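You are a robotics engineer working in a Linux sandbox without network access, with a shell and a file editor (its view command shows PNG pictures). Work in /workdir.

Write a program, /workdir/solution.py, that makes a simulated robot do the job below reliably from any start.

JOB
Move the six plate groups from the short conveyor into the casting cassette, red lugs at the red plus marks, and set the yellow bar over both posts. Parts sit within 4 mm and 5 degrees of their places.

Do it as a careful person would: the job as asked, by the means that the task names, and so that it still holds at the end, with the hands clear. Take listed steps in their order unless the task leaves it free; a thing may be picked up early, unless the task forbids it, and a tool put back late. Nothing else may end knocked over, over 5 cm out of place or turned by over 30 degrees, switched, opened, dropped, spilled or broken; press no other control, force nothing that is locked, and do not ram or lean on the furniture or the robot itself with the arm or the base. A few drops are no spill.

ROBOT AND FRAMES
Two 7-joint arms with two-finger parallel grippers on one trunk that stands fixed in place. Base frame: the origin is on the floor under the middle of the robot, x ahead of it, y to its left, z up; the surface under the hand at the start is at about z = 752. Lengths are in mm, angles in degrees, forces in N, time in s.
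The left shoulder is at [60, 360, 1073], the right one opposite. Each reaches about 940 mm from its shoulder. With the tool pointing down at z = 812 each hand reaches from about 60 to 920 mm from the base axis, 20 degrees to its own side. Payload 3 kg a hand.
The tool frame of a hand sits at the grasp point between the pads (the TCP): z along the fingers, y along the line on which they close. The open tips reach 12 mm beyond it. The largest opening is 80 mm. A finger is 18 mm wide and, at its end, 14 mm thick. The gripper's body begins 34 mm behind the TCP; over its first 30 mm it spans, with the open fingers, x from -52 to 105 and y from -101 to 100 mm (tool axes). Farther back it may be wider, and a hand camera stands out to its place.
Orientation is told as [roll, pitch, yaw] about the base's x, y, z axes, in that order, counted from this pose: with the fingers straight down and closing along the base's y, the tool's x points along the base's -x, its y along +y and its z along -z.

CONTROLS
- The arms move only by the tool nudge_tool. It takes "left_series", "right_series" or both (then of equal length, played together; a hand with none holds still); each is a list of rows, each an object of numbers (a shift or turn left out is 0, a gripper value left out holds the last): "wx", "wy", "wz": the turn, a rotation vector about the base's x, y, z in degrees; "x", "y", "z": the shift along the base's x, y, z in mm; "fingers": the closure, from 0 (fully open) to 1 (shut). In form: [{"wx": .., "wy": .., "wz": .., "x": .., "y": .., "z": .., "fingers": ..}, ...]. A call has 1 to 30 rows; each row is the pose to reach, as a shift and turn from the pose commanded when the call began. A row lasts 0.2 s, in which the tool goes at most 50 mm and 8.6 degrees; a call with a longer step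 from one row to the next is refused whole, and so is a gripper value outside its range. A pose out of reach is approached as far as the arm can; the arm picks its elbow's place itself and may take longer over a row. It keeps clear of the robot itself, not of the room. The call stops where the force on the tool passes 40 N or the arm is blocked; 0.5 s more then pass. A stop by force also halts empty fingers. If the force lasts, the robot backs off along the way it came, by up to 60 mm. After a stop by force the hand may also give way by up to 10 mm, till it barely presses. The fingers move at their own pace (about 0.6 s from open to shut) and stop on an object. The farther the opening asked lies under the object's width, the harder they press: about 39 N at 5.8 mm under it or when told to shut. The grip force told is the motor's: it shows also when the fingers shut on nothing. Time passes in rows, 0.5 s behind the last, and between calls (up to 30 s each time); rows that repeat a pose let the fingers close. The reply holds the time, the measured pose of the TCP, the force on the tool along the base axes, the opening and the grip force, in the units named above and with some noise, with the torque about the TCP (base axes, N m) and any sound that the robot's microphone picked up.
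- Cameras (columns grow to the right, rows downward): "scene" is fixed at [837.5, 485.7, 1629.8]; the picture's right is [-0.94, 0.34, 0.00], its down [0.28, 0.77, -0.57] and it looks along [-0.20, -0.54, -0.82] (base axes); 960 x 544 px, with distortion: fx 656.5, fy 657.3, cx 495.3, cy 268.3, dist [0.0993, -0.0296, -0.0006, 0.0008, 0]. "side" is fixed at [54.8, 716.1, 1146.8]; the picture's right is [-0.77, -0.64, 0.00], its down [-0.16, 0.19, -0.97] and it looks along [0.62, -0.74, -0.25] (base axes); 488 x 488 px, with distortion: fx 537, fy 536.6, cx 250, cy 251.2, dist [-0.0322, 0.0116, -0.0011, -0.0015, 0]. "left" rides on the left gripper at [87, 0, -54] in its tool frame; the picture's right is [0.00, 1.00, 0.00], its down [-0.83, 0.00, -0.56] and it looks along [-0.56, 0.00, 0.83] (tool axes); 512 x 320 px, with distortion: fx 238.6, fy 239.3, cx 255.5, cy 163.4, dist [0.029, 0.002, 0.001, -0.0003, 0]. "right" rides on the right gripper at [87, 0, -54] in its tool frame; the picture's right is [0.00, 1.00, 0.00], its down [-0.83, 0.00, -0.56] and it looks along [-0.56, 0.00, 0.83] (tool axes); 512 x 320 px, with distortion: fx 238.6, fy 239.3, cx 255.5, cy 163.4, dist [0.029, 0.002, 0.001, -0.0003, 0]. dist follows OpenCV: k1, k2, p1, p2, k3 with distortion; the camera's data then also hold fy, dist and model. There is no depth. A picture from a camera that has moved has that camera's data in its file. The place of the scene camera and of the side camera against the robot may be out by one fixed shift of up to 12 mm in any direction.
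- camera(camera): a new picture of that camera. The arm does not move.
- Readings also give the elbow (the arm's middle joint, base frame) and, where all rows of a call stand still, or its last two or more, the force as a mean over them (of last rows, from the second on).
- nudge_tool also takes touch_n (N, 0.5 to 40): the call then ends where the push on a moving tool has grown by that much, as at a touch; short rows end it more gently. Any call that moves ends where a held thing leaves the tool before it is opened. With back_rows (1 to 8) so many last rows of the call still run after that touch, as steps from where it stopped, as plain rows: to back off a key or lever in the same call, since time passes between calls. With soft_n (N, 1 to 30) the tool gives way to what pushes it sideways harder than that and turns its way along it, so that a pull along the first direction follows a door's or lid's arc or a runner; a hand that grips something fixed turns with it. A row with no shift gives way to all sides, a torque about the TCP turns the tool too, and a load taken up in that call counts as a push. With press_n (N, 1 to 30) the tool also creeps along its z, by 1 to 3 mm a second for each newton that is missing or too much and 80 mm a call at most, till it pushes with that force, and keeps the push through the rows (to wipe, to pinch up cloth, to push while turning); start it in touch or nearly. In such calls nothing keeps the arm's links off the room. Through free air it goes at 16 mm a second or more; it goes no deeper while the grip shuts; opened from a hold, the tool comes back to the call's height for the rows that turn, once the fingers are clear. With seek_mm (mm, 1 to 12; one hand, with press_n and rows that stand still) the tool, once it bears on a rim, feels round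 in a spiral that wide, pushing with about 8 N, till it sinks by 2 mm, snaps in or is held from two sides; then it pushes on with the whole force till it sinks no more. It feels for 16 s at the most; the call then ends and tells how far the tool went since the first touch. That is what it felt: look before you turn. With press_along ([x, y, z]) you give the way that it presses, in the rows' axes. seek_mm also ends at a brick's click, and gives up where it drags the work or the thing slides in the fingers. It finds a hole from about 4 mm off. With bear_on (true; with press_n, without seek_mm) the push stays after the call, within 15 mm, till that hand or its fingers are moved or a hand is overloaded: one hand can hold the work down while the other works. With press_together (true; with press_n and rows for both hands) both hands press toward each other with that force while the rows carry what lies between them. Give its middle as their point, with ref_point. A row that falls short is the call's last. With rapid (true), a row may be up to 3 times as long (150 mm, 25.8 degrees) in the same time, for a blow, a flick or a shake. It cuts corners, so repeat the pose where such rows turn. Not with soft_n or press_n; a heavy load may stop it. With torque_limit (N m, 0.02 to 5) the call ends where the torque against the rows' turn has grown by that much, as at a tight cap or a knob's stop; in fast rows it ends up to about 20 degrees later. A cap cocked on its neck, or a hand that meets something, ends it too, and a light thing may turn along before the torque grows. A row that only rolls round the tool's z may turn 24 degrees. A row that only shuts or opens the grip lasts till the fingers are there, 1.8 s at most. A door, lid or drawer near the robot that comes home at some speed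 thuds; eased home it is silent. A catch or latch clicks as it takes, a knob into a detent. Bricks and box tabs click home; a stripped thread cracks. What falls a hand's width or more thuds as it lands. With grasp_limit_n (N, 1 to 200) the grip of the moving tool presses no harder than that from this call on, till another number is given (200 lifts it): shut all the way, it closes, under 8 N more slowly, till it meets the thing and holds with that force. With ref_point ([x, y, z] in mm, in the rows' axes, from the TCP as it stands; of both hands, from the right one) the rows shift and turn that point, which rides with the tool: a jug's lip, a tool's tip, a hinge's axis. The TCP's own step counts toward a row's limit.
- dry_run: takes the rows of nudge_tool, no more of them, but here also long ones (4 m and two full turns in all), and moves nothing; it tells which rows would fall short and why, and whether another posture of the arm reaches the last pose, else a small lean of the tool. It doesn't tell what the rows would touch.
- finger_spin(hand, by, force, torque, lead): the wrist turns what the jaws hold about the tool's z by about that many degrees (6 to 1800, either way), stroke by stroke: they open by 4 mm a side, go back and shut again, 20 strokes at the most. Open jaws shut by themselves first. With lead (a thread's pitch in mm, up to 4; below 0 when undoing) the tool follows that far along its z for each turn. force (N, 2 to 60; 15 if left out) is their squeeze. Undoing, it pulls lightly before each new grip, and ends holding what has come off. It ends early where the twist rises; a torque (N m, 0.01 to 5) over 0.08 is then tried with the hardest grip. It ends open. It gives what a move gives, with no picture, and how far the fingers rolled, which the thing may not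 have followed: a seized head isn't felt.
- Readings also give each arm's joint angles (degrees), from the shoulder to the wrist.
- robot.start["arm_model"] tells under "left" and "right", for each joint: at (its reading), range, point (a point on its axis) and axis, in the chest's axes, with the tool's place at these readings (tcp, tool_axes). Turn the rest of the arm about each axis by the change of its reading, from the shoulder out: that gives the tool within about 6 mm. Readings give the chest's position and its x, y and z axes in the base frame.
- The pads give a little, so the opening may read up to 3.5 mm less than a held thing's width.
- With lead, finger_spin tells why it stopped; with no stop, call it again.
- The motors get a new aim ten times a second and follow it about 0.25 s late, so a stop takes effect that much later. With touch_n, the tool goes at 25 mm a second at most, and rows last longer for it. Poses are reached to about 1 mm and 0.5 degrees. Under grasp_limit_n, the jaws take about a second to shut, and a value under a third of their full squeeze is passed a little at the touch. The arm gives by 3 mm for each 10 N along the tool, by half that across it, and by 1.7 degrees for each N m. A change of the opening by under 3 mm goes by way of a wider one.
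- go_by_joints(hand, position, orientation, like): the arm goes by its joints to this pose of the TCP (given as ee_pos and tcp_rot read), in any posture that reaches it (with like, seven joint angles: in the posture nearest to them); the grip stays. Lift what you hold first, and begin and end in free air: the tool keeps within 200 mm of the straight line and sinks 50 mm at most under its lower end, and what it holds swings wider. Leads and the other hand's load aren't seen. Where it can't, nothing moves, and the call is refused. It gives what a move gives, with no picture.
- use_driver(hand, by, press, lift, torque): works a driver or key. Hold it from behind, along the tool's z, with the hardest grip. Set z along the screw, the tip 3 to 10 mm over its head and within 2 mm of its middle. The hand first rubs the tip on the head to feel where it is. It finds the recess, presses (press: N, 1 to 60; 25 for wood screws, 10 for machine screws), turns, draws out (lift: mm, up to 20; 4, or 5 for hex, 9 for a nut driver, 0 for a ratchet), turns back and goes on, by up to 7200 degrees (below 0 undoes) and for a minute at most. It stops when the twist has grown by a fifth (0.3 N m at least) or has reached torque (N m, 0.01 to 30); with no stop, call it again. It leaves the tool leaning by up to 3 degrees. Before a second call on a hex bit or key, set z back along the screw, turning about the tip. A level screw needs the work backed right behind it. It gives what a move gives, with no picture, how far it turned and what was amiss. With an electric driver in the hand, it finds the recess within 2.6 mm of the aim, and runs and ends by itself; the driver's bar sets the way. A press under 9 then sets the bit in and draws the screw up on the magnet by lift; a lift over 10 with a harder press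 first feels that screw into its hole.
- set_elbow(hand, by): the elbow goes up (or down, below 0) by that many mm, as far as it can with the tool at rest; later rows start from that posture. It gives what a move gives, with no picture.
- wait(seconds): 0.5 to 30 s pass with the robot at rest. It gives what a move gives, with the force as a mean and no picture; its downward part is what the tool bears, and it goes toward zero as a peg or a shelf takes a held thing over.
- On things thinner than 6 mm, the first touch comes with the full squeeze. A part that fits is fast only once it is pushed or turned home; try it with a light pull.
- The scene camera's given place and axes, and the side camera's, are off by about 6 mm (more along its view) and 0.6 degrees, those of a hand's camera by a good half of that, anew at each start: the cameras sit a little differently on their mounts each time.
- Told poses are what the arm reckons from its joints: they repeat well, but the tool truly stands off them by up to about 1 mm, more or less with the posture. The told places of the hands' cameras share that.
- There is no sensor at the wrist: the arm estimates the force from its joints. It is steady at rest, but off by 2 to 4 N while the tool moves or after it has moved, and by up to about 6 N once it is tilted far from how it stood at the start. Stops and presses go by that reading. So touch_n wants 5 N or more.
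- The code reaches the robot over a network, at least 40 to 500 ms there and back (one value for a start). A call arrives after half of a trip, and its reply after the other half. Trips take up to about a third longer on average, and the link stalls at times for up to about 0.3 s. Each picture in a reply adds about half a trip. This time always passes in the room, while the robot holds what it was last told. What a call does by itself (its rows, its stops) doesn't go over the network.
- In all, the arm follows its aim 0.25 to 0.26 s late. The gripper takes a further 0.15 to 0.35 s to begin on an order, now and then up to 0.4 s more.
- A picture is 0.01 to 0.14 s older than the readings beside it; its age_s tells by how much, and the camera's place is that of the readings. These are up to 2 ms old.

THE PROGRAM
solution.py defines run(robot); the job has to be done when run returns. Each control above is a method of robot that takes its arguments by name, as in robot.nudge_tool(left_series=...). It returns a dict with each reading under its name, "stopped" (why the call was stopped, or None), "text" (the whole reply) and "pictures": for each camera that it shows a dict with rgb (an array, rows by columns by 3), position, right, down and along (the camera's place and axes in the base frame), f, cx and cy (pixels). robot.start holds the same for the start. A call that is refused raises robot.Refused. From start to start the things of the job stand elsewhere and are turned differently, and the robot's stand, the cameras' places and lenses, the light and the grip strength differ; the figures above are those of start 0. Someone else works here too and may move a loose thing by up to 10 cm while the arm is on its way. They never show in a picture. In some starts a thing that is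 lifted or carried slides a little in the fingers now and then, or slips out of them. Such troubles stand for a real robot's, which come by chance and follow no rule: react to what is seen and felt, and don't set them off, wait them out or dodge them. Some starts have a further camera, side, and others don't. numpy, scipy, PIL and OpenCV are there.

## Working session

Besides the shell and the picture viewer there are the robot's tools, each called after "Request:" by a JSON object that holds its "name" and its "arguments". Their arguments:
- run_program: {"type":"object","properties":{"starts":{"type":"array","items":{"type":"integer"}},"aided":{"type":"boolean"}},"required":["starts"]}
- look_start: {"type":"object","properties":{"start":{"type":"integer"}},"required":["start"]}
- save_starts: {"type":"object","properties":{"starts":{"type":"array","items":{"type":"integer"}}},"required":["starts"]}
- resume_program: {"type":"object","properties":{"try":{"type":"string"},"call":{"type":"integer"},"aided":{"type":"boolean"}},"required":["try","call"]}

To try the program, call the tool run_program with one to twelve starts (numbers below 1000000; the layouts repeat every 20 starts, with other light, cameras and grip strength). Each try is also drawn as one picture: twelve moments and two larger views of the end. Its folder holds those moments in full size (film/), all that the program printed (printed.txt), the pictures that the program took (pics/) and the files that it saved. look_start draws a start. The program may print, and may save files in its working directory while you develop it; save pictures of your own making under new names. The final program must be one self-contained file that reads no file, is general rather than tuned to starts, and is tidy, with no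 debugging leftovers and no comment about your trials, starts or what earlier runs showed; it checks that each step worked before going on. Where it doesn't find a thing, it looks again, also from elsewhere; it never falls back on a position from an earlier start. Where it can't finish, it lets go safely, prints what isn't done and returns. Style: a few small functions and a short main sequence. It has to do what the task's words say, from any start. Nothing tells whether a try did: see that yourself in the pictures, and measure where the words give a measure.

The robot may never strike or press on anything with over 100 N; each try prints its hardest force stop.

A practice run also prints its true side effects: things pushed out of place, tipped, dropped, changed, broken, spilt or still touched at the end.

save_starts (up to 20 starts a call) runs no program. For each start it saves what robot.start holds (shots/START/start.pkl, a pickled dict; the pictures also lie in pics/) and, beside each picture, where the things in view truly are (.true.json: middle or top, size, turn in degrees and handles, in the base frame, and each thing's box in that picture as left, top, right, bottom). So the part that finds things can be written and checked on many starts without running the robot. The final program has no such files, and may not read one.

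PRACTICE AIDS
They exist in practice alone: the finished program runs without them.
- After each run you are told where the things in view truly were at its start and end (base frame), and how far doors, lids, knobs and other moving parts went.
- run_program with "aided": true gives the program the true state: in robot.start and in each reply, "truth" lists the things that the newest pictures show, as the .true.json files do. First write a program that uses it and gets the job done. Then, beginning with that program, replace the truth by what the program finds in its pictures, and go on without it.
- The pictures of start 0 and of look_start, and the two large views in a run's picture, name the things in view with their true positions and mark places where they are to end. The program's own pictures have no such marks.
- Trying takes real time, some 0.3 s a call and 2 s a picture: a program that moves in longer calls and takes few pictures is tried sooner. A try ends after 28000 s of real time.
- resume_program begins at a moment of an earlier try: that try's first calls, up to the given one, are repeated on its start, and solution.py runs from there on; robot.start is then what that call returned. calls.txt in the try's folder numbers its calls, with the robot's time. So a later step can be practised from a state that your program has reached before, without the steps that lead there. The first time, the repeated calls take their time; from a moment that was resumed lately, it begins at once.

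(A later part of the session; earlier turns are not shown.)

Request:
{"name": "run_program", "arguments": {"starts": [1013,1015,1011,1002,1000,1001,1003,1004,1005,1006], "aided": true}}

```text
start 1013: the program ran to its end; ended at 541 s after 175 calls; force stops 0; side effects: none; picture: runs/043_start1013/film.png
truly, at the start (base frame, mm): red-tipped plate group middle [665.0, 250.0, 873.0], turned 0.0 degrees; red-tipped plate group middle [665.0, 150.0, 873.0], turned 0.0 degrees; red-tipped plate group middle [665.0, 50.0, 873.0], turned 0.0 degrees; red-tipped plate group middle [665.0, -50.0, 873.0], turned 0.0 degrees; red-tipped plate group middle [665.0, -150.0, 873.0], turned 0.0 degrees; red-tipped plate group middle [665.0, -250.0, 873.0], turned 0.0 degrees; hold-down bar middle [332.0, 3.0, 766.0], turned -91.0 degrees; leaflet middle [876.0, 0.0, 1073.0], turned -90.0 degrees; cell link middle [475.0, 495.0, 751.0], turned 0.0 degrees; cell link middle [475.0, 545.0, 751.0], turned 0.0 degrees
truly, at the end (base frame, mm): red-tipped plate group middle [476.0, 200.0, 827.0], turned 0.0 degrees; red-tipped plate group middle [476.0, 119.0, 827.0], turned 180.0 degrees; red-tipped plate group middle [474.0, 40.0, 827.0], turned -1.0 degrees; red-tipped plate group middle [475.0, -40.0, 827.0], turned 180.0 degrees; red-tipped plate group middle [474.0, -121.0, 827.0], turned 0.0 degrees; red-tipped plate group middle [474.0, -201.0, 827.0], turned -180.0 degrees; hold-down bar middle [475.0, 0.0, 914.0], turned -90.0 degrees; blue connector middle [355.0, -520.0, 756.0], turned 0.0 degrees; red connector middle [345.0, -575.0, 756.0], turned 0.0 degrees; push-in vent plug middle [380.0, 633.0, 758.0], turned -90.0 degrees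; cell link middle [475.0, 495.0, 751.0], turned 0.0 degrees; cell link middle [475.0, 545.0, 751.0], turned 0.0 degrees; blue lead middle [490.0, -522.0, 749.0]; red lead middle [480.0, -577.0, 749.0]; cell link middle [475.0, 595.0, 751.0], turned 0.0 degrees
Done: six groups sit in the cassette and the bar lies over both posts.
cpu 51 pictures 44

start 1015: the program ran to its end; ended at 705 s after 216 calls; force stops 1, the hardest at 40 N; side effects: none; picture: runs/043_start1015/film.png
truly, at the start (base frame, mm): red-tipped plate group middle [615.0, 150.0, 873.0], turned 0.0 degrees; red-tipped plate group middle [615.0, 50.0, 873.0], turned 0.0 degrees; red-tipped plate group middle [615.0, -50.0, 873.0], turned 0.0 degrees; red-tipped plate group middle [615.0, -150.0, 873.0], turned 0.0 degrees; red-tipped plate group middle [615.0, -250.0, 873.0], turned 0.0 degrees; red-tipped plate group middle [615.0, -350.0, 873.0], turned 0.0 degrees; hold-down bar middle [270.0, -97.0, 766.0], turned -91.0 degrees; leaflet middle [828.0, -102.0, 1073.0], turned -91.0 degrees
truly, at the end (base frame, mm): red-tipped plate group middle [425.0, 101.0, 827.0], turned 0.0 degrees; red-tipped plate group middle [425.0, 20.0, 827.0], turned -179.0 degrees; red-tipped plate group middle [426.0, -59.0, 827.0], turned 0.0 degrees; red-tipped plate group middle [426.0, -140.0, 827.0], turned -179.0 degrees; red-tipped plate group middle [426.0, -220.0, 827.0], turned 0.0 degrees; red-tipped plate group middle [426.0, -301.0, 827.0], turned -180.0 degrees; hold-down bar middle [426.0, -99.0, 914.0], turned -90.0 degrees; push-in vent plug middle [330.0, 533.0, 758.0], turned -90.0 degrees; cell link middle [425.0, 495.0, 751.0], turned 0.0 degrees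; cell link middle [425.0, 545.0, 751.0], turned 0.0 degrees; cell link middle [425.0, 445.0, 751.0], turned 0.0 degrees; cell link middle [425.0, 595.0, 751.0], turned 0.0 degrees; blue connector middle [305.0, -620.0, 756.0], turned 0.0 degrees; blue lead middle [440.0, -622.0, 749.0]; cell link middle [425.0, 395.0, 751.0], turned 0.0 degrees
Looking again: the left hand was stopped: stopped in row 9 (left hand): the held thing left the tool; the commanded pose is now the measured one
Looking again: the right hand was stopped: stopped in row 8 (right hand): the held thing left the tool; the commanded pose is now the measured one
Done: six groups sit in the cassette and the bar lies over both posts.
cpu 123 pictures 55

start 1011: the program ran to its end; ended at 659 s after 218 calls; force stops 1, the hardest at 40 N; side effects: none; picture: runs/043_start1011/film.png
truly, at the start (base frame, mm): red-tipped plate group middle [615.0, 150.0, 873.0], turned 0.0 degrees; red-tipped plate group middle [615.0, 50.0, 873.0], turned 0.0 degrees; red-tipped plate group middle [611.0, -48.0, 873.0], turned 1.0 degrees; red-tipped plate group middle [615.0, -150.0, 873.0], turned 0.0 degrees; red-tipped plate group middle [615.0, -250.0, 873.0], turned 0.0 degrees; red-tipped plate group middle [615.0, -350.0, 873.0], turned 0.0 degrees; hold-down bar middle [289.0, -110.0, 766.0], turned -89.0 degrees; leaflet middle [825.0, -98.0, 1073.0], turned -89.0 degrees; cell link middle [425.0, 395.0, 751.0], turned 0.0 degrees
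truly, at the end (base frame, mm): red-tipped plate group middle [424.0, 101.0, 827.0], turned 0.0 degrees; red-tipped plate group middle [424.0, 20.0, 827.0], turned 180.0 degrees; red-tipped plate group middle [425.0, -60.0, 827.0], turned 0.0 degrees; red-tipped plate group middle [424.0, -140.0, 827.0], turned -180.0 degrees; red-tipped plate group middle [425.0, -220.0, 827.0], turned 0.0 degrees; red-tipped plate group middle [424.0, -300.0, 827.0], turned -180.0 degrees; hold-down bar middle [425.0, -99.0, 914.0], turned -90.0 degrees; push-in vent plug middle [330.0, 533.0, 758.0], turned -90.0 degrees; cell link middle [425.0, 545.0, 751.0], turned 0.0 degrees; cell link middle [425.0, 495.0, 751.0], turned 0.0 degrees; cell link middle [425.0, 595.0, 751.0], turned 0.0 degrees; cell link middle [425.0, 445.0, 751.0], turned 0.0 degrees; blue connector middle [305.0, -620.0, 756.0], turned 0.0 degrees; blue lead middle [440.0, -622.0, 749.0]; cell link middle [425.0, 395.0, 751.0], turned 0.0 degrees
Looking again: the right hand was stopped: stopped in row 10 (right hand): the force on the tool passed its limit at 40 N (the readings are from after the stop); the commanded pose is now the measured one
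Looking again: the left hand was stopped: stopped in row 8 (left hand): the held thing left the tool; the commanded pose is now the measured one
Done: six groups sit in the cassette and the bar lies over both posts.
cpu 87 pictures 56

start 1002: the program ran to its end; ended at 526 s after 174 calls; force stops 1, the hardest at 49 N; side effects: none; picture: runs/043_start1002/film.png
truly, at the start (base frame, mm): red-tipped plate group middle [615.0, 200.0, 873.0], turned 0.0 degrees; red-tipped plate group middle [615.0, 100.0, 873.0], turned 0.0 degrees; red-tipped plate group middle [618.0, 1.0, 873.0], turned 0.0 degrees; red-tipped plate group middle [614.0, -102.0, 873.0], turned 1.0 degrees; red-tipped plate group middle [615.0, -200.0, 873.0], turned 0.0 degrees; red-tipped plate group middle [612.0, -298.0, 873.0], turned -1.0 degrees; hold-down bar middle [271.0, -79.0, 766.0], turned -88.0 degrees; leaflet middle [826.0, -50.0, 1073.0], turned -90.0 degrees; cell link middle [425.0, 445.0, 751.0], turned 0.0 degrees; blue connector middle [575.0, -570.0, 756.0], turned 180.0 degrees
truly, at the end (base frame, mm): red-tipped plate group middle [424.0, 149.0, 827.0], turned 0.0 degrees; red-tipped plate group middle [425.0, 69.0, 827.0], turned -180.0 degrees; red-tipped plate group middle [426.0, -11.0, 827.0], turned 0.0 degrees; red-tipped plate group middle [426.0, -91.0, 827.0], turned -180.0 degrees; red-tipped plate group middle [424.0, -171.0, 827.0], turned 1.0 degrees; red-tipped plate group middle [427.0, -251.0, 827.0], turned -180.0 degrees; hold-down bar middle [425.0, -49.0, 914.0], turned -90.0 degrees; push-in vent plug middle [330.0, 583.0, 758.0], turned -90.0 degrees; cell link middle [425.0, 545.0, 751.0], turned 0.0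 degrees; cell link middle [425.0, 495.0, 751.0], turned 0.0 degrees; blue connector middle [305.0, -570.0, 756.0], turned 0.0 degrees; blue lead middle [440.0, -572.0, 749.0]; cell link middle [425.0, 595.0, 751.0], turned 0.0 degrees; cell link middle [425.0, 445.0, 751.0], turned 0.0 degrees; red lead middle [430.0, -627.0, 749.0]; red connector middle [295.0, -625.0, 756.0], turned 0.0 degrees
Done: six groups sit in the cassette and the bar lies over both posts.
cpu 54 pictures 44

start 1000: the program ran to its end; ended at 509 s after 174 calls; force stops 0; side effects: none; picture: runs/043_start1000/film.png
truly, at the start (base frame, mm): red-tipped plate group middle [765.0, 250.0, 873.0], turned 0.0 degrees; red-tipped plate group middle [765.0, 150.0, 873.0], turned 0.0 degrees; red-tipped plate group middle [765.0, 50.0, 873.0], turned 0.0 degrees; red-tipped plate group middle [762.0, -49.0, 873.0], turned 1.0 degrees; red-tipped plate group middle [765.0, -150.0, 873.0], turned 0.0 degrees; red-tipped plate group middle [765.0, -250.0, 873.0], turned 0.0 degrees; hold-down bar middle [440.0, -13.0, 766.0], turned -92.0 degrees; cell link middle [575.0, 495.0, 751.0], turned 0.0 degrees; cell link middle [575.0, 545.0, 751.0], turned 0.0 degrees; cell link middle [575.0, 595.0, 751.0], turned 0.0 degrees; motorcycle battery cover middle [695.0, 595.0, 753.0], turned -90.0 degrees; push-in vent plug middle [480.0, 632.0, 758.0], turned -90.0 degrees; cell link middle [575.0, 645.0, 751.0], turned 0.0 degrees
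truly, at the end (base frame, mm): red-tipped plate group middle [575.0, 200.0, 827.0], turned 0.0 degrees; red-tipped plate group middle [575.0, 120.0, 827.0], turned 180.0 degrees; red-tipped plate group middle [574.0, 39.0, 827.0], turned 0.0 degrees; red-tipped plate group middle [574.0, -40.0, 827.0], turned 180.0 degrees; red-tipped plate group middle [575.0, -119.0, 827.0], turned 0.0 degrees; red-tipped plate group middle [574.0, -200.0, 827.0], turned 180.0 degrees; hold-down bar middle [575.0, 1.0, 914.0], turned -90.0 degrees; blue connector middle [455.0, -520.0, 756.0], turned 0.0 degrees; red connector middle [445.0, -575.0, 756.0], turned 0.0 degrees; push-in vent plug middle [480.0, 632.0, 758.0], turned -90.0 degrees
Done: six groups sit in the cassette and the bar lies over both posts.
cpu 53 pictures 44

start 1001: the program ran to its end; ended at 496 s after 173 calls; force stops 0; side effects: none; picture: runs/043_start1001/film.png
truly, at the start (base frame, mm): red-tipped plate group middle [665.0, 100.0, 873.0], turned 0.0 degrees; red-tipped plate group middle [665.0, 0.0, 873.0], turned 0.0 degrees; red-tipped plate group middle [665.0, -100.0, 873.0], turned 0.0 degrees; red-tipped plate group middle [663.0, -199.0, 873.0], turned 0.0 degrees; red-tipped plate group middle [665.0, -300.0, 873.0], turned 0.0 degrees; red-tipped plate group middle [665.0, -400.0, 873.0], turned 0.0 degrees; hold-down bar middle [346.0, -185.0, 766.0], turned -88.0 degrees; leaflet middle [879.0, -142.0, 1073.0], turned -90.0 degrees; motorcycle battery cover middle [595.0, 445.0, 753.0], turned -90.0 degrees; blue connector middle [355.0, -670.0, 756.0], turned 0.0 degrees; blue lead middle [490.0, -672.0, 749.0]
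truly, at the end (base frame, mm): red-tipped plate group middle [475.0, 51.0, 827.0], turned 0.0 degrees; red-tipped plate group middle [474.0, -30.0, 827.0], turned 180.0 degrees; red-tipped plate group middle [476.0, -110.0, 827.0], turned 0.0 degrees; red-tipped plate group middle [475.0, -190.0, 827.0], turned 180.0 degrees; red-tipped plate group middle [474.0, -271.0, 827.0], turned 0.0 degrees; red-tipped plate group middle [474.0, -351.0, 827.0], turned 179.0 degrees; hold-down bar middle [475.0, -151.0, 914.0], turned -90.0 degrees; push-in vent plug middle [380.0, 483.0, 758.0], turned -90.0 degrees; cell link middle [475.0, 545.0, 751.0], turned 0.0 degrees; cell link middle [475.0, 495.0, 751.0], turned 0.0 degrees; cell link middle [475.0, 445.0, 751.0], turned 0.0 degrees
Done: six groups sit in the cassette and the bar lies over both posts.
cpu 56 pictures 44

start 1003: the program ran to its end; ended at 553 s after 178 calls; force stops 0; side effects: none; picture: runs/043_start1003/film.png
truly, at the start (base frame, mm): red-tipped plate group middle [665.0, 150.0, 873.0], turned 0.0 degrees; red-tipped plate group middle [665.0, 50.0, 873.0], turned 0.0 degrees; red-tipped plate group middle [665.0, -50.0, 873.0], turned 0.0 degrees; red-tipped plate group middle [665.0, -150.0, 873.0], turned 0.0 degrees; red-tipped plate group middle [665.0, -250.0, 873.0], turned 0.0 degrees; red-tipped plate group middle [665.0, -350.0, 873.0], turned 0.0 degrees; hold-down bar middle [327.0, -141.0, 766.0], turned -90.0 degrees; leaflet middle [869.0, -109.0, 1073.0], turned -90.0 degrees
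truly, at the end (base frame, mm): red-tipped plate group middle [476.0, 100.0, 827.0], turned -1.0 degrees; red-tipped plate group middle [476.0, 19.0, 827.0], turned 180.0 degrees; red-tipped plate group middle [476.0, -59.0, 827.0], turned -1.0 degrees; red-tipped plate group middle [475.0, -140.0, 827.0], turned 180.0 degrees; red-tipped plate group middle [476.0, -221.0, 827.0], turned -1.0 degrees; red-tipped plate group middle [474.0, -300.0, 827.0], turned 179.0 degrees; hold-down bar middle [476.0, -99.0, 914.0], turned -90.0 degrees; push-in vent plug middle [380.0, 533.0, 758.0], turned -90.0 degrees; blue connector middle [355.0, -620.0, 756.0], turned 0.0 degrees; cell link middle [475.0, 495.0, 751.0], turned 0.0 degrees; cell link middle [475.0, 545.0, 751.0], turned 0.0 degrees; cell link middle [475.0, 445.0, 751.0], turned 0.0 degrees; cell link middle [475.0, 595.0, 751.0], turned 0.0 degrees
Done: six groups sit in the cassette and the bar lies over both posts.
cpu 49 pictures 45

start 1004: the program ran to its end; ended at 505 s after 173 calls; force stops 0; side effects: none; picture: runs/043_start1004/film.png
truly, at the start (base frame, mm): red-tipped plate group middle [721.0, 99.0, 873.0], turned 0.0 degrees; red-tipped plate group middle [715.0, 0.0, 873.0], turned 0.0 degrees; red-tipped plate group middle [715.0, -100.0, 873.0], turned 0.0 degrees; red-tipped plate group middle [715.0, -200.0, 873.0], turned 0.0 degrees; red-tipped plate group middle [715.0, -300.0, 873.0], turned 0.0 degrees; red-tipped plate group middle [715.0, -400.0, 873.0], turned 0.0 degrees; hold-down bar middle [378.0, -173.0, 766.0], turned -87.0 degrees; leaflet middle [924.0, -154.0, 1073.0], turned -92.0 degrees; cell link middle [525.0, 345.0, 751.0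], turned 0.0 degrees
truly, at the end (base frame, mm): red-tipped plate group middle [526.0, 51.0, 827.0], turned 0.0 degrees; red-tipped plate group middle [525.0, -30.0, 827.0], turned 180.0 degrees; red-tipped plate group middle [524.0, -110.0, 827.0], turned 0.0 degrees; red-tipped plate group middle [524.0, -190.0, 827.0], turned 179.0 degrees; red-tipped plate group middle [525.0, -270.0, 827.0], turned 0.0 degrees; red-tipped plate group middle [525.0, -350.0, 827.0], turned 180.0 degrees; hold-down bar middle [525.0, -150.0, 914.0], turned -90.0 degrees; push-in vent plug middle [430.0, 483.0, 758.0], turned -90.0 degrees; blue connector middle [405.0, -670.0, 756.0], turned 0.0 degrees; cell link middle [525.0, 495.0, 751.0], turned 0.0 degrees; cell link middle [525.0, 545.0, 751.0], turned 0.0 degrees
Done: six groups sit in the cassette and the bar lies over both posts.
cpu 50 pictures 44

start 1005: the program ran to its end; ended at 488 s after 175 calls; force stops 0; side effects: none; picture: runs/043_start1005/film.png
truly, at the start (base frame, mm): red-tipped plate group middle [615.0, 200.0, 873.0], turned 0.0 degrees; red-tipped plate group middle [615.0, 100.0, 873.0], turned 0.0 degrees; red-tipped plate group middle [615.0, 0.0, 873.0], turned 0.0 degrees; red-tipped plate group middle [615.0, -100.0, 873.0], turned -4.0 degrees; red-tipped plate group middle [615.0, -200.0, 873.0], turned 0.0 degrees; red-tipped plate group middle [615.0, -300.0, 873.0], turned 0.0 degrees; hold-down bar middle [287.0, 15.0, 766.0], turned -93.0 degrees; leaflet middle [831.0, -50.0, 1073.0], turned -90.0 degrees; blue connector middle [575.0, -570.0, 756.0], turned 180.0 degrees; cell link middle [425.0, 445.0, 751.0], turned 0.0 degrees; red connector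 middle [565.0, -625.0, 756.0], turned -180.0 degrees; blue lead middle [440.0, -572.0, 749.0]; motorcycle battery cover middle [545.0, 545.0, 753.0], turned -90.0 degrees; cell link middle [425.0, 495.0, 751.0], turned 0.0 degrees
truly, at the end (base frame, mm): red-tipped plate group middle [425.0, 150.0, 827.0], turned 0.0 degrees; red-tipped plate group middle [426.0, 69.0, 827.0], turned -180.0 degrees; red-tipped plate group middle [424.0, -10.0, 827.0], turned 0.0 degrees; red-tipped plate group middle [426.0, -90.0, 827.0], turned 180.0 degrees; red-tipped plate group middle [426.0, -170.0, 827.0], turned 0.0 degrees; red-tipped plate group middle [425.0, -250.0, 827.0], turned -180.0 degrees; hold-down bar middle [425.0, -49.0, 914.0], turned -90.0 degrees; push-in vent plug middle [330.0, 583.0, 758.0], turned -90.0 degrees; cell link middle [425.0, 495.0, 751.0], turned 0.0 degrees; cell link middle [425.0, 545.0, 751.0], turned 0.0 degrees; blue connector middle [305.0, -570.0, 756.0], turned 0.0 degrees; blue lead middle [440.0, -572.0, 749.0]; cell link middle [425.0, 445.0, 751.0], turned 0.0 degrees; cell link middle [425.0, 595.0, 751.0], turned 0.0 degrees; red lead middle [430.0, -627.0, 749.0]; cell link middle [425.0, 645.0, 751.0], turned 0.0 degrees
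Done: six groups sit in the cassette and the bar lies over both posts.
cpu 54 pictures 44

start 1006: the program ran to its end; ended at 523 s after 176 calls; force stops 1, the hardest at 40 N; side effects: none; picture: runs/043_start1006/film.png
truly, at the start (base frame, mm): red-tipped plate group middle [615.0, 250.0, 873.0], turned 0.0 degrees; red-tipped plate group middle [615.0, 150.0, 873.0], turned 0.0 degrees; red-tipped plate group middle [615.0, 50.0, 873.0], turned 0.0 degrees; red-tipped plate group middle [615.0, -50.0, 873.0], turned 0.0 degrees; red-tipped plate group middle [615.0, -150.0, 873.0], turned 0.0 degrees; red-tipped plate group middle [615.0, -250.0, 873.0], turned 0.0 degrees; hold-down bar middle [283.0, 41.0, 766.0], turned -86.0 degrees; leaflet middle [821.0, 9.0, 1073.0], turned -91.0 degrees; cell link middle [425.0, 495.0, 751.0], turned 0.0 degrees; cell link middle [425.0, 545.0, 751.0], turned 0.0 degrees; motorcycle battery cover middle [545.0, 595.0, 753.0], turned -90.0 degrees; cell link middle [425.0, 595.0, 751.0], turned 0.0 degrees
truly, at the end (base frame, mm): red-tipped plate group middle [426.0, 200.0, 827.0], turned 0.0 degrees; red-tipped plate group middle [426.0, 119.0, 827.0], turned 179.0 degrees; red-tipped plate group middle [424.0, 40.0, 827.0], turned 0.0 degrees; red-tipped plate group middle [426.0, -40.0, 827.0], turned 180.0 degrees; red-tipped plate group middle [426.0, -121.0, 827.0], turned 0.0 degrees; red-tipped plate group middle [425.0, -200.0, 827.0], turned 180.0 degrees; hold-down bar middle [425.0, 0.0, 914.0], turned -90.0 degrees; cell link middle [425.0, 495.0, 751.0], turned 0.0 degrees; cell link middle [425.0, 545.0, 751.0], turned 0.0 degrees; blue connector middle [305.0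, -520.0, 756.0], turned 0.0 degrees; blue lead middle [440.0, -522.0, 749.0]; red lead middle [430.0, -577.0, 749.0]; cell link middle [425.0, 595.0, 751.0], turned 0.0 degrees; red connector middle [295.0, -575.0, 756.0], turned 0.0 degrees; push-in vent plug middle [330.0, 632.0, 758.0], turned -90.0 degrees; cell link middle [425.0, 645.0, 751.0], turned 0.0 degrees
Done: six groups sit in the cassette and the bar lies over both posts.
cpu 51 pictures 44
```

```bash
cd /workdir; ls runs | tail -15; grep -n "passed its limit" runs/043_*/trace.txt | cut -c1-300; grep -c "out of reach" runs/043_*/trace.txt; wc -l dev/main.py; cat dev/tr.sh
```

```text
042_start10
042_start1099
042_start13
042_start15
042_start7
043_start1000
043_start1001
043_start1002
043_start1003
043_start1004
043_start1005
043_start1006
043_start1011
043_start1013
043_start1015
runs/043_start1002/trace.txt:310:473.0 #155 set_bar/carry_with_both left n11 [321.4, 203.7, 849.1] [1.4, 0.3, -88.7] F [-5.8, -0.8, 1.1] gap 27.9 42.9 stopped in row 10 (left hand): the force on the tool passed its limit at 49 N (the readings are from 
runs/043_start1006/trace.txt:266:405.2 #130 load_groups/move_group/seat_group left n18 [429.2, 199.5, 879.9] [0.2, 0.0, -0.2] F [-0.5, 0.6, -12.2] gap 38.0 36.1 stopped in row 18 (left hand): the force on the tool passed its limit at 40 N (the readings are from 
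runs/043_start1011/trace.txt:55:104.7 #41 make_room/shift_bar right n10 [260.8, -108.0, 792.1] [0.4, 0.2, 89.5] F [1.1, -1.4, 3.2] gap 17.8 37.2 stopped in row 10 (right hand): the force on the tool passed its limit at 40 N (the readings are fro 
runs/043_start1015/trace.txt:146:242.8 #76 load_groups/move_group/seat_group right n4 [426.8, -299.4, 879.4] [0.4, 0.4, 179.9] F [-6.3, -0.3, 13.9] gap 52.2 0.1 stopped in row 1 (right hand): the force on the tool passed its limit at 40 N (the readings are from 
runs/043_start1000/trace.txt:0
runs/043_start1001/trace.txt:0
runs/043_start1002/trace.txt:2
runs/043_start1003/trace.txt:0
runs/043_start1004/trace.txt:0
runs/043_start1005/trace.txt:3
runs/043_start1006/trace.txt:3
runs/043_start1011/trace.txt:0
runs/043_start1013/trace.txt:0
runs/043_start1015/trace.txt:0
818 dev/main.py
#!/bin/bash
# usage: tr.sh RUN pattern before after
sed 's/load_groups\///; s/move_group\///; s/stopped in row \([0-9]*\) ([a-z]* hand): the force on the tool changed.*/TOUCH \1/; s/stopped in row \([0-9]*\) ([a-z]* hand): the held thing left.*/LEFTTOOL \1/' runs/$1/trace.txt | grep -B${3:-0} -A${4:-0} -E "$2" | cut -c1-190
```

```bash
cd /workdir; sed -n 1,330p dev/main.py
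```

```text
"""Load six plate groups into the casting cassette and set the hold-down bar over its posts.

Poses are 4 x 4 matrices in mm. The cassette's frame lies in the middle of its base plate's top, y along the
row of pockets. A group's frame lies in the middle of its foot, red lugs toward -x. The bar's frame lies in
the middle of its underside, x along it. A hand's frame lies at the TCP, z up, the camera toward -x.
"""
from collections import namedtuple
from itertools import product

import cv2
import numpy as np
from numpy.linalg import inv, norm
from scipy import ndimage
from scipy.optimize import least_squares, linear_sum_assignment
from scipy.spatial.transform import Rotation

X, Y, Z, ROLL, PITCH, YAW = range(6)

TABLE_Z = 740
PLATE_Z = 752  # top of the cassette's base plate; the heights below count from it
POCKET_Y = 80 * (np.arange(6) - 2.5)
MARK_X, FIN_X, POST_Y = 81.3, 154, 270
BELT_TOP, WALL_TOP, FIN_TOP, POST_SHOULDER, POST_TOP = 46, 50, 110, 136, 162
GROUP_SIZE = np.array([118, 38, 151])
LUG_MIDDLE = np.array([-43, 0, 143])
GRIP_HEIGHT, GRIP_HEIGHT_AT_POST = 122, 128  # TCP over a group's foot; the palm has to stay above a post
BAR_WIDTH, HANDLE_HEIGHT, HANDLE_WIDTH = 28, 44, 18
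PALM_HALF_LENGTH, PALM_HEIGHT = 101, 34
BAR_WAIT_X = -169  # here the palm passes beside the loaded cassette
CLEARANCE = 7  # under and around a carried group
TRAVEL_Z = PLATE_Z + 250

# A thing as the cameras see it: boxes (low and high corner) that either have its colour or hide it, and the
# number of waves by which glare may vary that colour along its length.
Model = namedtuple("Model", "colour pivot shown hiding glare", defaults=[0])
LUGS = Model("red", LUG_MIDDLE, [[(-50, y - 1.15, 136.3), (-35.6, y + 1.15, 150.1)] for y in range(-14, 15, 7)], [])
SEPARATORS = Model("blue", LUG_MIDDLE, [[(-59, -17, 0), (59, 17, 131)]], LUGS.shown)
BAR = Model("yellow", (0, 0, 6), [[(-290.5, -14, 0), (290.5, 14, 12)]],
            [[(x - 4, -4, 11.9), (x + 4, 4, 12)] for x in (-POST_Y, POST_Y)]
            + [[(x - 6, -7, 12), (x + 6, 7, 40)] for x in (-56, 56)] + [[(-62, -9, 40), (62, 9, 52)]], glare=4)


class Trouble(Exception):
    """A step did not work out."""


def require(condition, complaint):
    if not condition:
        raise Trouble(complaint)


# ---------------------------------------------------------------- geometry

def frame(x=0, y=0, z=0, roll=0, pitch=0, yaw=0):
    pose = np.eye(4)
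    pose[:3, :3] = Rotation.from_euler("xyz", [roll, pitch, yaw], degrees=True).as_matrix()
    pose[:3, 3] = x, y, z
    return pose


def numbers(pose):
    return np.r_[pose[:3, 3], Rotation.from_matrix(pose[:3, :3]).as_euler("xyz", degrees=True)]


def apply(pose, points):
    return np.asarray(points, float) @ pose[:3, :3].T + pose[:3, 3]


def about(point, *move, **named):
    return frame(*point) @ frame(*move, **named) @ frame(*np.negative(point))


def at_height(pose, z):
    return frame(z=z - pose[Z, 3]) @ pose


def alike(pose, other, mm, degrees, point=(0, 0, 0)):
    change = inv(pose) @ other
    return norm(apply(change, point) - point) < mm and norm(numbers(change)[3:]) < degrees


def levelled(pose, point, degrees):
    """The pose set upright about the point if it leans by less than that, else as it is."""
    roll, pitch, yaw = numbers(pose)[3:]
    if np.hypot(roll, pitch) > degrees:
        return pose
    return frame(*apply(pose, point), yaw=yaw) @ frame(*np.negative(point))


def plane(half_x, half_y, step):
    x, y = np.meshgrid(np.arange(-half_x, half_x + 0.1, step), np.arange(-half_y, half_y + 0.1, step), indexing="ij")
    return np.stack([x, y, 0 * x], -1)


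# ---------------------------------------------------------------- pictures

class View:
    """A hand camera's picture. The rows from the fingertips on, if these are given, count as hidden."""

    def __init__(self, picture, mount, fingertips=None):
        self.told = np.eye(4)
        self.told[:3] = np.transpose([picture[key] for key in ("right", "down", "along", "position")])
        self.pose = self.told @ mount
        self.focal = np.array([picture["f"], picture.get("fy", picture["f"])])
        self.centre = np.array([picture["cx"], picture["cy"]])
        self.dist = np.array(picture.get("dist", np.zeros(5)), float)
        rows = None if fingertips is None else int(self.pixels(fingertips)[1])
        r, g, b = np.moveaxis(picture["rgb"][:rows].astype(np.float32), 2, 0)
        light = (r + g + b) / 3 + 20
        self.chroma = {"red": r - g, "yellow": (g - b) * g / 255, "blue": b - g}
        self.hue = {"red": (r - np.maximum(g, b)) / light, "yellow": (np.minimum(r, g) - b) / light,
                    "blue": (b - np.maximum(r, g)) / light}
        lens = np.vstack([np.c_[np.diag(self.focal), self.centre], [0, 0, 1]])
        grid = np.indices(r.shape, float)[::-1].reshape(2, -1).T
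        self.rays = np.float32(np.c_[cv2.undistortPoints(grid[:, None], lens, self.dist)[:, 0], np.ones(r.size)])

    def pixels(self, points):
        seen = apply(inv(self.pose), points)
        x, y = np.moveaxis(np.clip(seen[..., :2] / np.maximum(seen[..., 2:], 1), -2, 2), -1, 0)
        k1, k2, p1, p2, k3 = self.dist
        r = x * x + y * y
        gain = 1 + r * (k1 + r * (k2 + r * k3)) + 2 * (p1 * y + p2 * x)
        return np.stack([x * gain + p2 * r, y * gain + p1 * r], -1) * self.focal + self.centre

    def sample(self, colour, points, blur=0):
        """How pure that colour is where the points show; NaN where they don't."""
        where = np.moveaxis(self.pixels(points), -1, 0)[::-1]
        return ndimage.map_coordinates(ndimage.gaussian_filter(self.hue[colour], blur), where, order=1, cval=np.nan)


def agreed(views, colour, points, blur=0):
    """The least of that colour that any view shows at the points; 0 where fewer than two show them."""
    samples = np.array([view.sample(colour, points, blur) for view in views])
    return np.where(np.isfinite(samples).sum(0) > 1, np.fmin.reduce(samples), 0)


def box_faces(view, pose, boxes, rays, blur):
    """How much of each ray's blurred pixel the boxes' visible faces cover, indexed [face axis, box, ray]."""
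    camera = np.float32(inv(pose) @ view.pose)
    rays = camera[:3, :3] @ rays.T * np.float32(0.85 * view.focal[0] / blur)
    corners = np.float32(boxes) - camera[:3, 3]
    faces = np.clip(0, corners[:, 0], corners[:, 1])

    def between_edges(axis, across):
        face, edges = faces[:, axis, None, None], corners[:, :, across, None]
        sides = np.tanh((rays[across] * face - rays[axis] * edges) * (np.sign(face) / np.hypot(face, edges + 1e-3)))
        return np.maximum(sides[:, 0] - sides[:, 1], 0) / 2

    return np.array([between_edges(axis, axis - 1) * between_edges(axis, axis - 2) for axis in range(3)])


def render(view, pose, model, rays, blur):
    """The share of the model's coloured faces in each ray's pixel, indexed [face axis, ray]."""
    faces = box_faces(view, pose, model.shown + model.hiding, rays, blur)
    picture = np.zeros_like(faces[:, 0])
    for box in np.argsort(-norm(apply(pose, np.mean(model.shown, 1)) - view.pose[:3, 3], axis=1)):
        picture = picture * (1 - faces[:, box].sum(0)) + faces[:, box]
    return picture * np.prod(1 - faces[:, len(model.shown):].sum(0), 0)


def comparison(view, pose, model, scale):
    """A function that tells how the model at a pose near this one differs from the view, blurred by scale mm."""
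    low, high = np.min(model.shown, (0, 1)), np.max(model.shown, (0, 1))
    margin = (2 * scale + 4) * np.array([1, 0.3 if model is SEPARATORS else 1, 1])  # neighbours are blue as well
    near = np.flatnonzero(box_faces(view, pose, [[low - margin, high + margin]], view.rays, 0.5).sum((0, 1)) > 0.5)
    if len(near) < 100:
        return None
    near = np.random.default_rng(0).permutation(near)[:1500 if scale else 6000]
    rays = view.rays[near]
    blur = scale * view.focal[0] / norm(apply(pose, (low + high) / 2) - view.pose[:3, 3])
    seen = ndimage.gaussian_filter(view.chroma[model.colour], blur).ravel()[near]
    by_faces = scale < 1 or model is SEPARATORS
    trust = 1 - 0.8 * (scale < 1) * render(view, pose, model, rays, 1.5)[Y]  # flanks are shaded unevenly
    seen = (seen - seen.mean()) / (seen.std() + 1e-3) * trust
    along = rays @ (inv(view.pose) @ pose)[:3, X] / norm(rays, axis=1)
    glare = np.cos(np.outer(np.arange(model.glare) + 1, np.pi * (along - along.min()) / np.ptp(along)))

    def misfit(moved):
        faces = render(view, moved, model, rays, np.hypot(blur, 1))
        whole = faces.sum(0)
        shades = np.transpose(np.vstack([faces if by_faces else whole, glare * whole, np.ones(len(rays))]) * trust)
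        return seen - shades @ np.linalg.lstsq(shades, seen, rcond=1e-3)[0]

    return misfit


def fit(views, model, pose, free, scales=(5, 2, 0.7, 0)):
    """Move the model along its free axes, coarse to fine, till it looks like the views: (pose, match up to 1)."""
    axes = np.eye(6)[list(free)]
    for scale in scales:
        misfits = [misfit for view in views if (misfit := comparison(view, pose, model, scale))]
        if not misfits:
            return pose, 0

        def moved(step):
            return pose @ about(model.pivot, *step @ axes)

        def errors(step):
            return np.concatenate([misfit(moved(step)) for misfit in misfits])

        step = np.zeros(len(axes))
        stiffness = 0.01 + 0.1 * scale * (np.array(free) >= ROLL)
        for _ in range(8):
            error = errors(step)
            slopes = np.array([errors(step + 0.1 * unit) - error for unit in np.eye(len(axes))]) / 0.1
            weighted = slopes / (1 + 4 * error ** 2)
            change = np.linalg.solve(weighted @ slopes.T + np.diag(stiffness), -weighted @ error - stiffness * step)
            step += change / max(1, abs(change).max() / (scale + 2))
            if abs(change).max() < 0.03 + scale / 20:
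                break
        pose, match = moved(step), 1 - np.mean(errors(step) ** 2)
    return pose, match


def best_fit(fits):
    return max(fits, key=lambda pose_and_match: pose_and_match[1])


def best_match(picture, spots, shape, yaws):
    """Slide and turn shape(x, y), a pattern of weights, over a picture sampled at the spots: (score, spot, yaw)."""
    grid = plane(320, 320, norm(spots[0, 1] - spots[0, 0]))
    found = []
    for yaw in yaws:
        weights = shape(*np.moveaxis(apply(frame(yaw=-yaw), grid)[..., :2], 2, 0))
        score = cv2.filter2D(np.float32(picture), -1, weights / weights.clip(0).sum(), borderType=cv2.BORDER_CONSTANT)
        found.append((score.max(), tuple(spots.reshape(-1, 3)[score.argmax()]), yaw))
    return max(found)


# ---------------------------------------------------------------- finding things

def find_cassette(views):
    """The rough pose of the cassette by its red end walls, and at which end of each pocket (+-1) they are."""
    spots = plane(360, 600, 4) + (520, 0, PLATE_Z + WALL_TOP)
    red = agreed(views, "red", spots).clip(0, 0.7)

    def by_turns(first):
        def walls(x, y):
            pocket = abs(y[..., None] - POCKET_Y) < 27
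            return (abs(abs(x) - 64) < 5) * np.sign(x) * (pocket @ ends)
        ends = first * (-1) ** np.arange(6)
        return *best_match(red, spots, walls, range(-30, 31, 2)), tuple(ends)

    score, (x, y, _), yaw, red_ends = max(by_turns(1), by_turns(-1))
    require(score > 0.25, "the cassette is not to be seen")
    return frame(x, y, PLATE_Z, yaw=yaw), red_ends


def find_mark(view, mark):
    """The pixel of the red plus that lies within 28 mm of that pose, if all of it shows."""
    x, y, _ = abs(plane(12, 12, 0.5)).T
    cross = ndimage.gaussian_filter(np.float32((np.minimum(x, y) < 2.3) & (np.maximum(x, y) < 9.3)), 2)
    patch = np.nan_to_num(view.sample("red", apply(mark, plane(42, 42, 0.5))))
    contrast = cv2.matchTemplate(patch, cross, cv2.TM_CCOEFF) / (cross.var() * cross.size)
    score = cv2.matchTemplate(patch, cross, cv2.TM_CCOEFF_NORMED) * (contrast > 0.15)
    peak = np.maximum(score - score.max() + 0.1, 0)
    if score.max() < 0.85 or peak[[0, -1]].any() or peak[:, [0, -1]].any():
        return None
    return view.pixels(apply(mark, [*np.multiply(ndimage.center_of_mass(peak), 0.5) - 30, 0]))


def calibrate(views_by_hand, cassette, red_ends):
    """The exact pose of the cassette and how each camera sits on its hand, both from the plus marks."""
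    marks = [(end * MARK_X, y, 0.5) for end, y in zip(red_ends, POCKET_Y)]
    sightings = [(hand, view, mark, pixel) for hand, views in enumerate(views_by_hand) for view in views
                 for mark in marks if (pixel := find_mark(view, cassette @ frame(*mark))) is not None]
    for hand in (0, 1):
        ends = [np.sign(mark[X]) for seen_by, _, mark, _ in sightings if seen_by == hand]
        require(min(ends.count(1), ends.count(-1)) >= 2, "too few plus marks are to be seen")
    spread = np.r_[50, 50, 0.3, 10, np.tile([3, 3, 3, 0.5, 0.5, 0.5], 2)]

    def unpack(values):
        return cassette @ frame(*values[:3], yaw=values[3]), [frame(*values[4:10]), frame(*values[10:])]

    def errors(values):
        pose, mounts = unpack(values)
        for hand, view, _, _ in sightings:
            view.pose = view.told @ mounts[hand]
        misses = [view.pixels(apply(pose, mark)) - pixel for _, view, mark, pixel in sightings]
        return np.r_[np.ravel(misses), 0.3 * values / spread]

    result = least_squares(errors, 0 * spread, loss="soft_l1", f_scale=0.4)
    require(np.median(abs(result.fun)) < 0.5, "the plus marks do not agree")
    return unpack(result.x)


def sits_in(views, pocket):
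    pose, match = fit(views, LUGS, pocket, (X, Y, Z, YAW), scales=(2, 0.7, 0))
    return match > 0.63 and alike(pose, pocket, 6, 5, LUG_MIDDLE)


def lies_on_posts(views, seat):
    pose, match = fit(views, BAR, seat, range(6), scales=(2, 0))
    holes = [(-POST_Y, 0, 0), (POST_Y, 0, 0)]
    misses = abs(apply(inv(seat) @ pose, holes) - holes)
    return match > 0.6 and (misses < (5, 5, (POST_TOP - POST_SHOULDER) / 2)).all()


def measure_group(views, guess, cassette, leans=((0, 0),), headings=(0,)):
    """A group's place from its lugs, and from its separators which way it leans and faces: (pose, score or 0).

    The leans (roll, pitch) and headings are tried on top of the guess. Red things that lie lower than lugs do,
    and the pictures on the leaflet behind the conveyor, do not count.
    """
    lugs, match = fit(views, LUGS, guess, range(6), scales=(10, 5, 2, 0.7, 0))
    x, _, z = apply(inv(cassette) @ lugs, LUG_MIDDLE)
    if match < 0.7 or x > 260 or not 115 < z < 215:
        return lugs, 0
    on_belt = x > 110 and abs(z - LUG_MIDDLE[Z] - BELT_TOP) < 5
    start = levelled(lugs, LUG_MIDDLE, 180) @ about(LUG_MIDDLE, 0, 0, 0, *numbers(guess)[ROLL:YAW])
    turns = (about(LUG_MIDDLE, 0, 0, 0, *lean, yaw) for lean in (leans[:1] if on_belt else leans) for yaw in headings)
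    body, blue = best_fit(fit(views, SEPARATORS, start @ turn, (ROLL, PITCH), scales=(6, 3, 2)) for turn in turns)
    group, red = fit(views, LUGS, levelled(body, LUG_MIDDLE, 180 if on_belt else 4), (X, Y, Z, YAW))
    score = max(match, red) + blue / 2
    return group, score * (score > 1)


def find_groups(views, cassette):
    """The poses of the groups, the clearest first, starting from red spots on which the views agree."""
    heights = np.arange(108, 210, 6)[:, None] * (0, 0, 1)
    spots = apply(cassette, plane(240, 420, 4)[:, :, None] + heights + (20, 0, 0))
    red = agreed(views, "red", spots, blur=2)
    peaks = (red == ndimage.maximum_filter(red, 9)) & (red > 0.25)
    leans = (0, 0), (30, 0), (-30, 0), (0, 25), (0, -25)
    found = []
    for spot in spots[peaks]:
        guesses = (frame(*spot, yaw=yaw) @ frame(*-LUG_MIDDLE) for yaw in range(0, 180, 45))
        guess, _ = best_fit(fit(views, LUGS, guess, (X, Y, Z, YAW), scales=(10, 5, 2)) for guess in guesses)
        found.append(measure_group(views, guess, cassette, leans, headings=(0, 180)))
    groups = []
```

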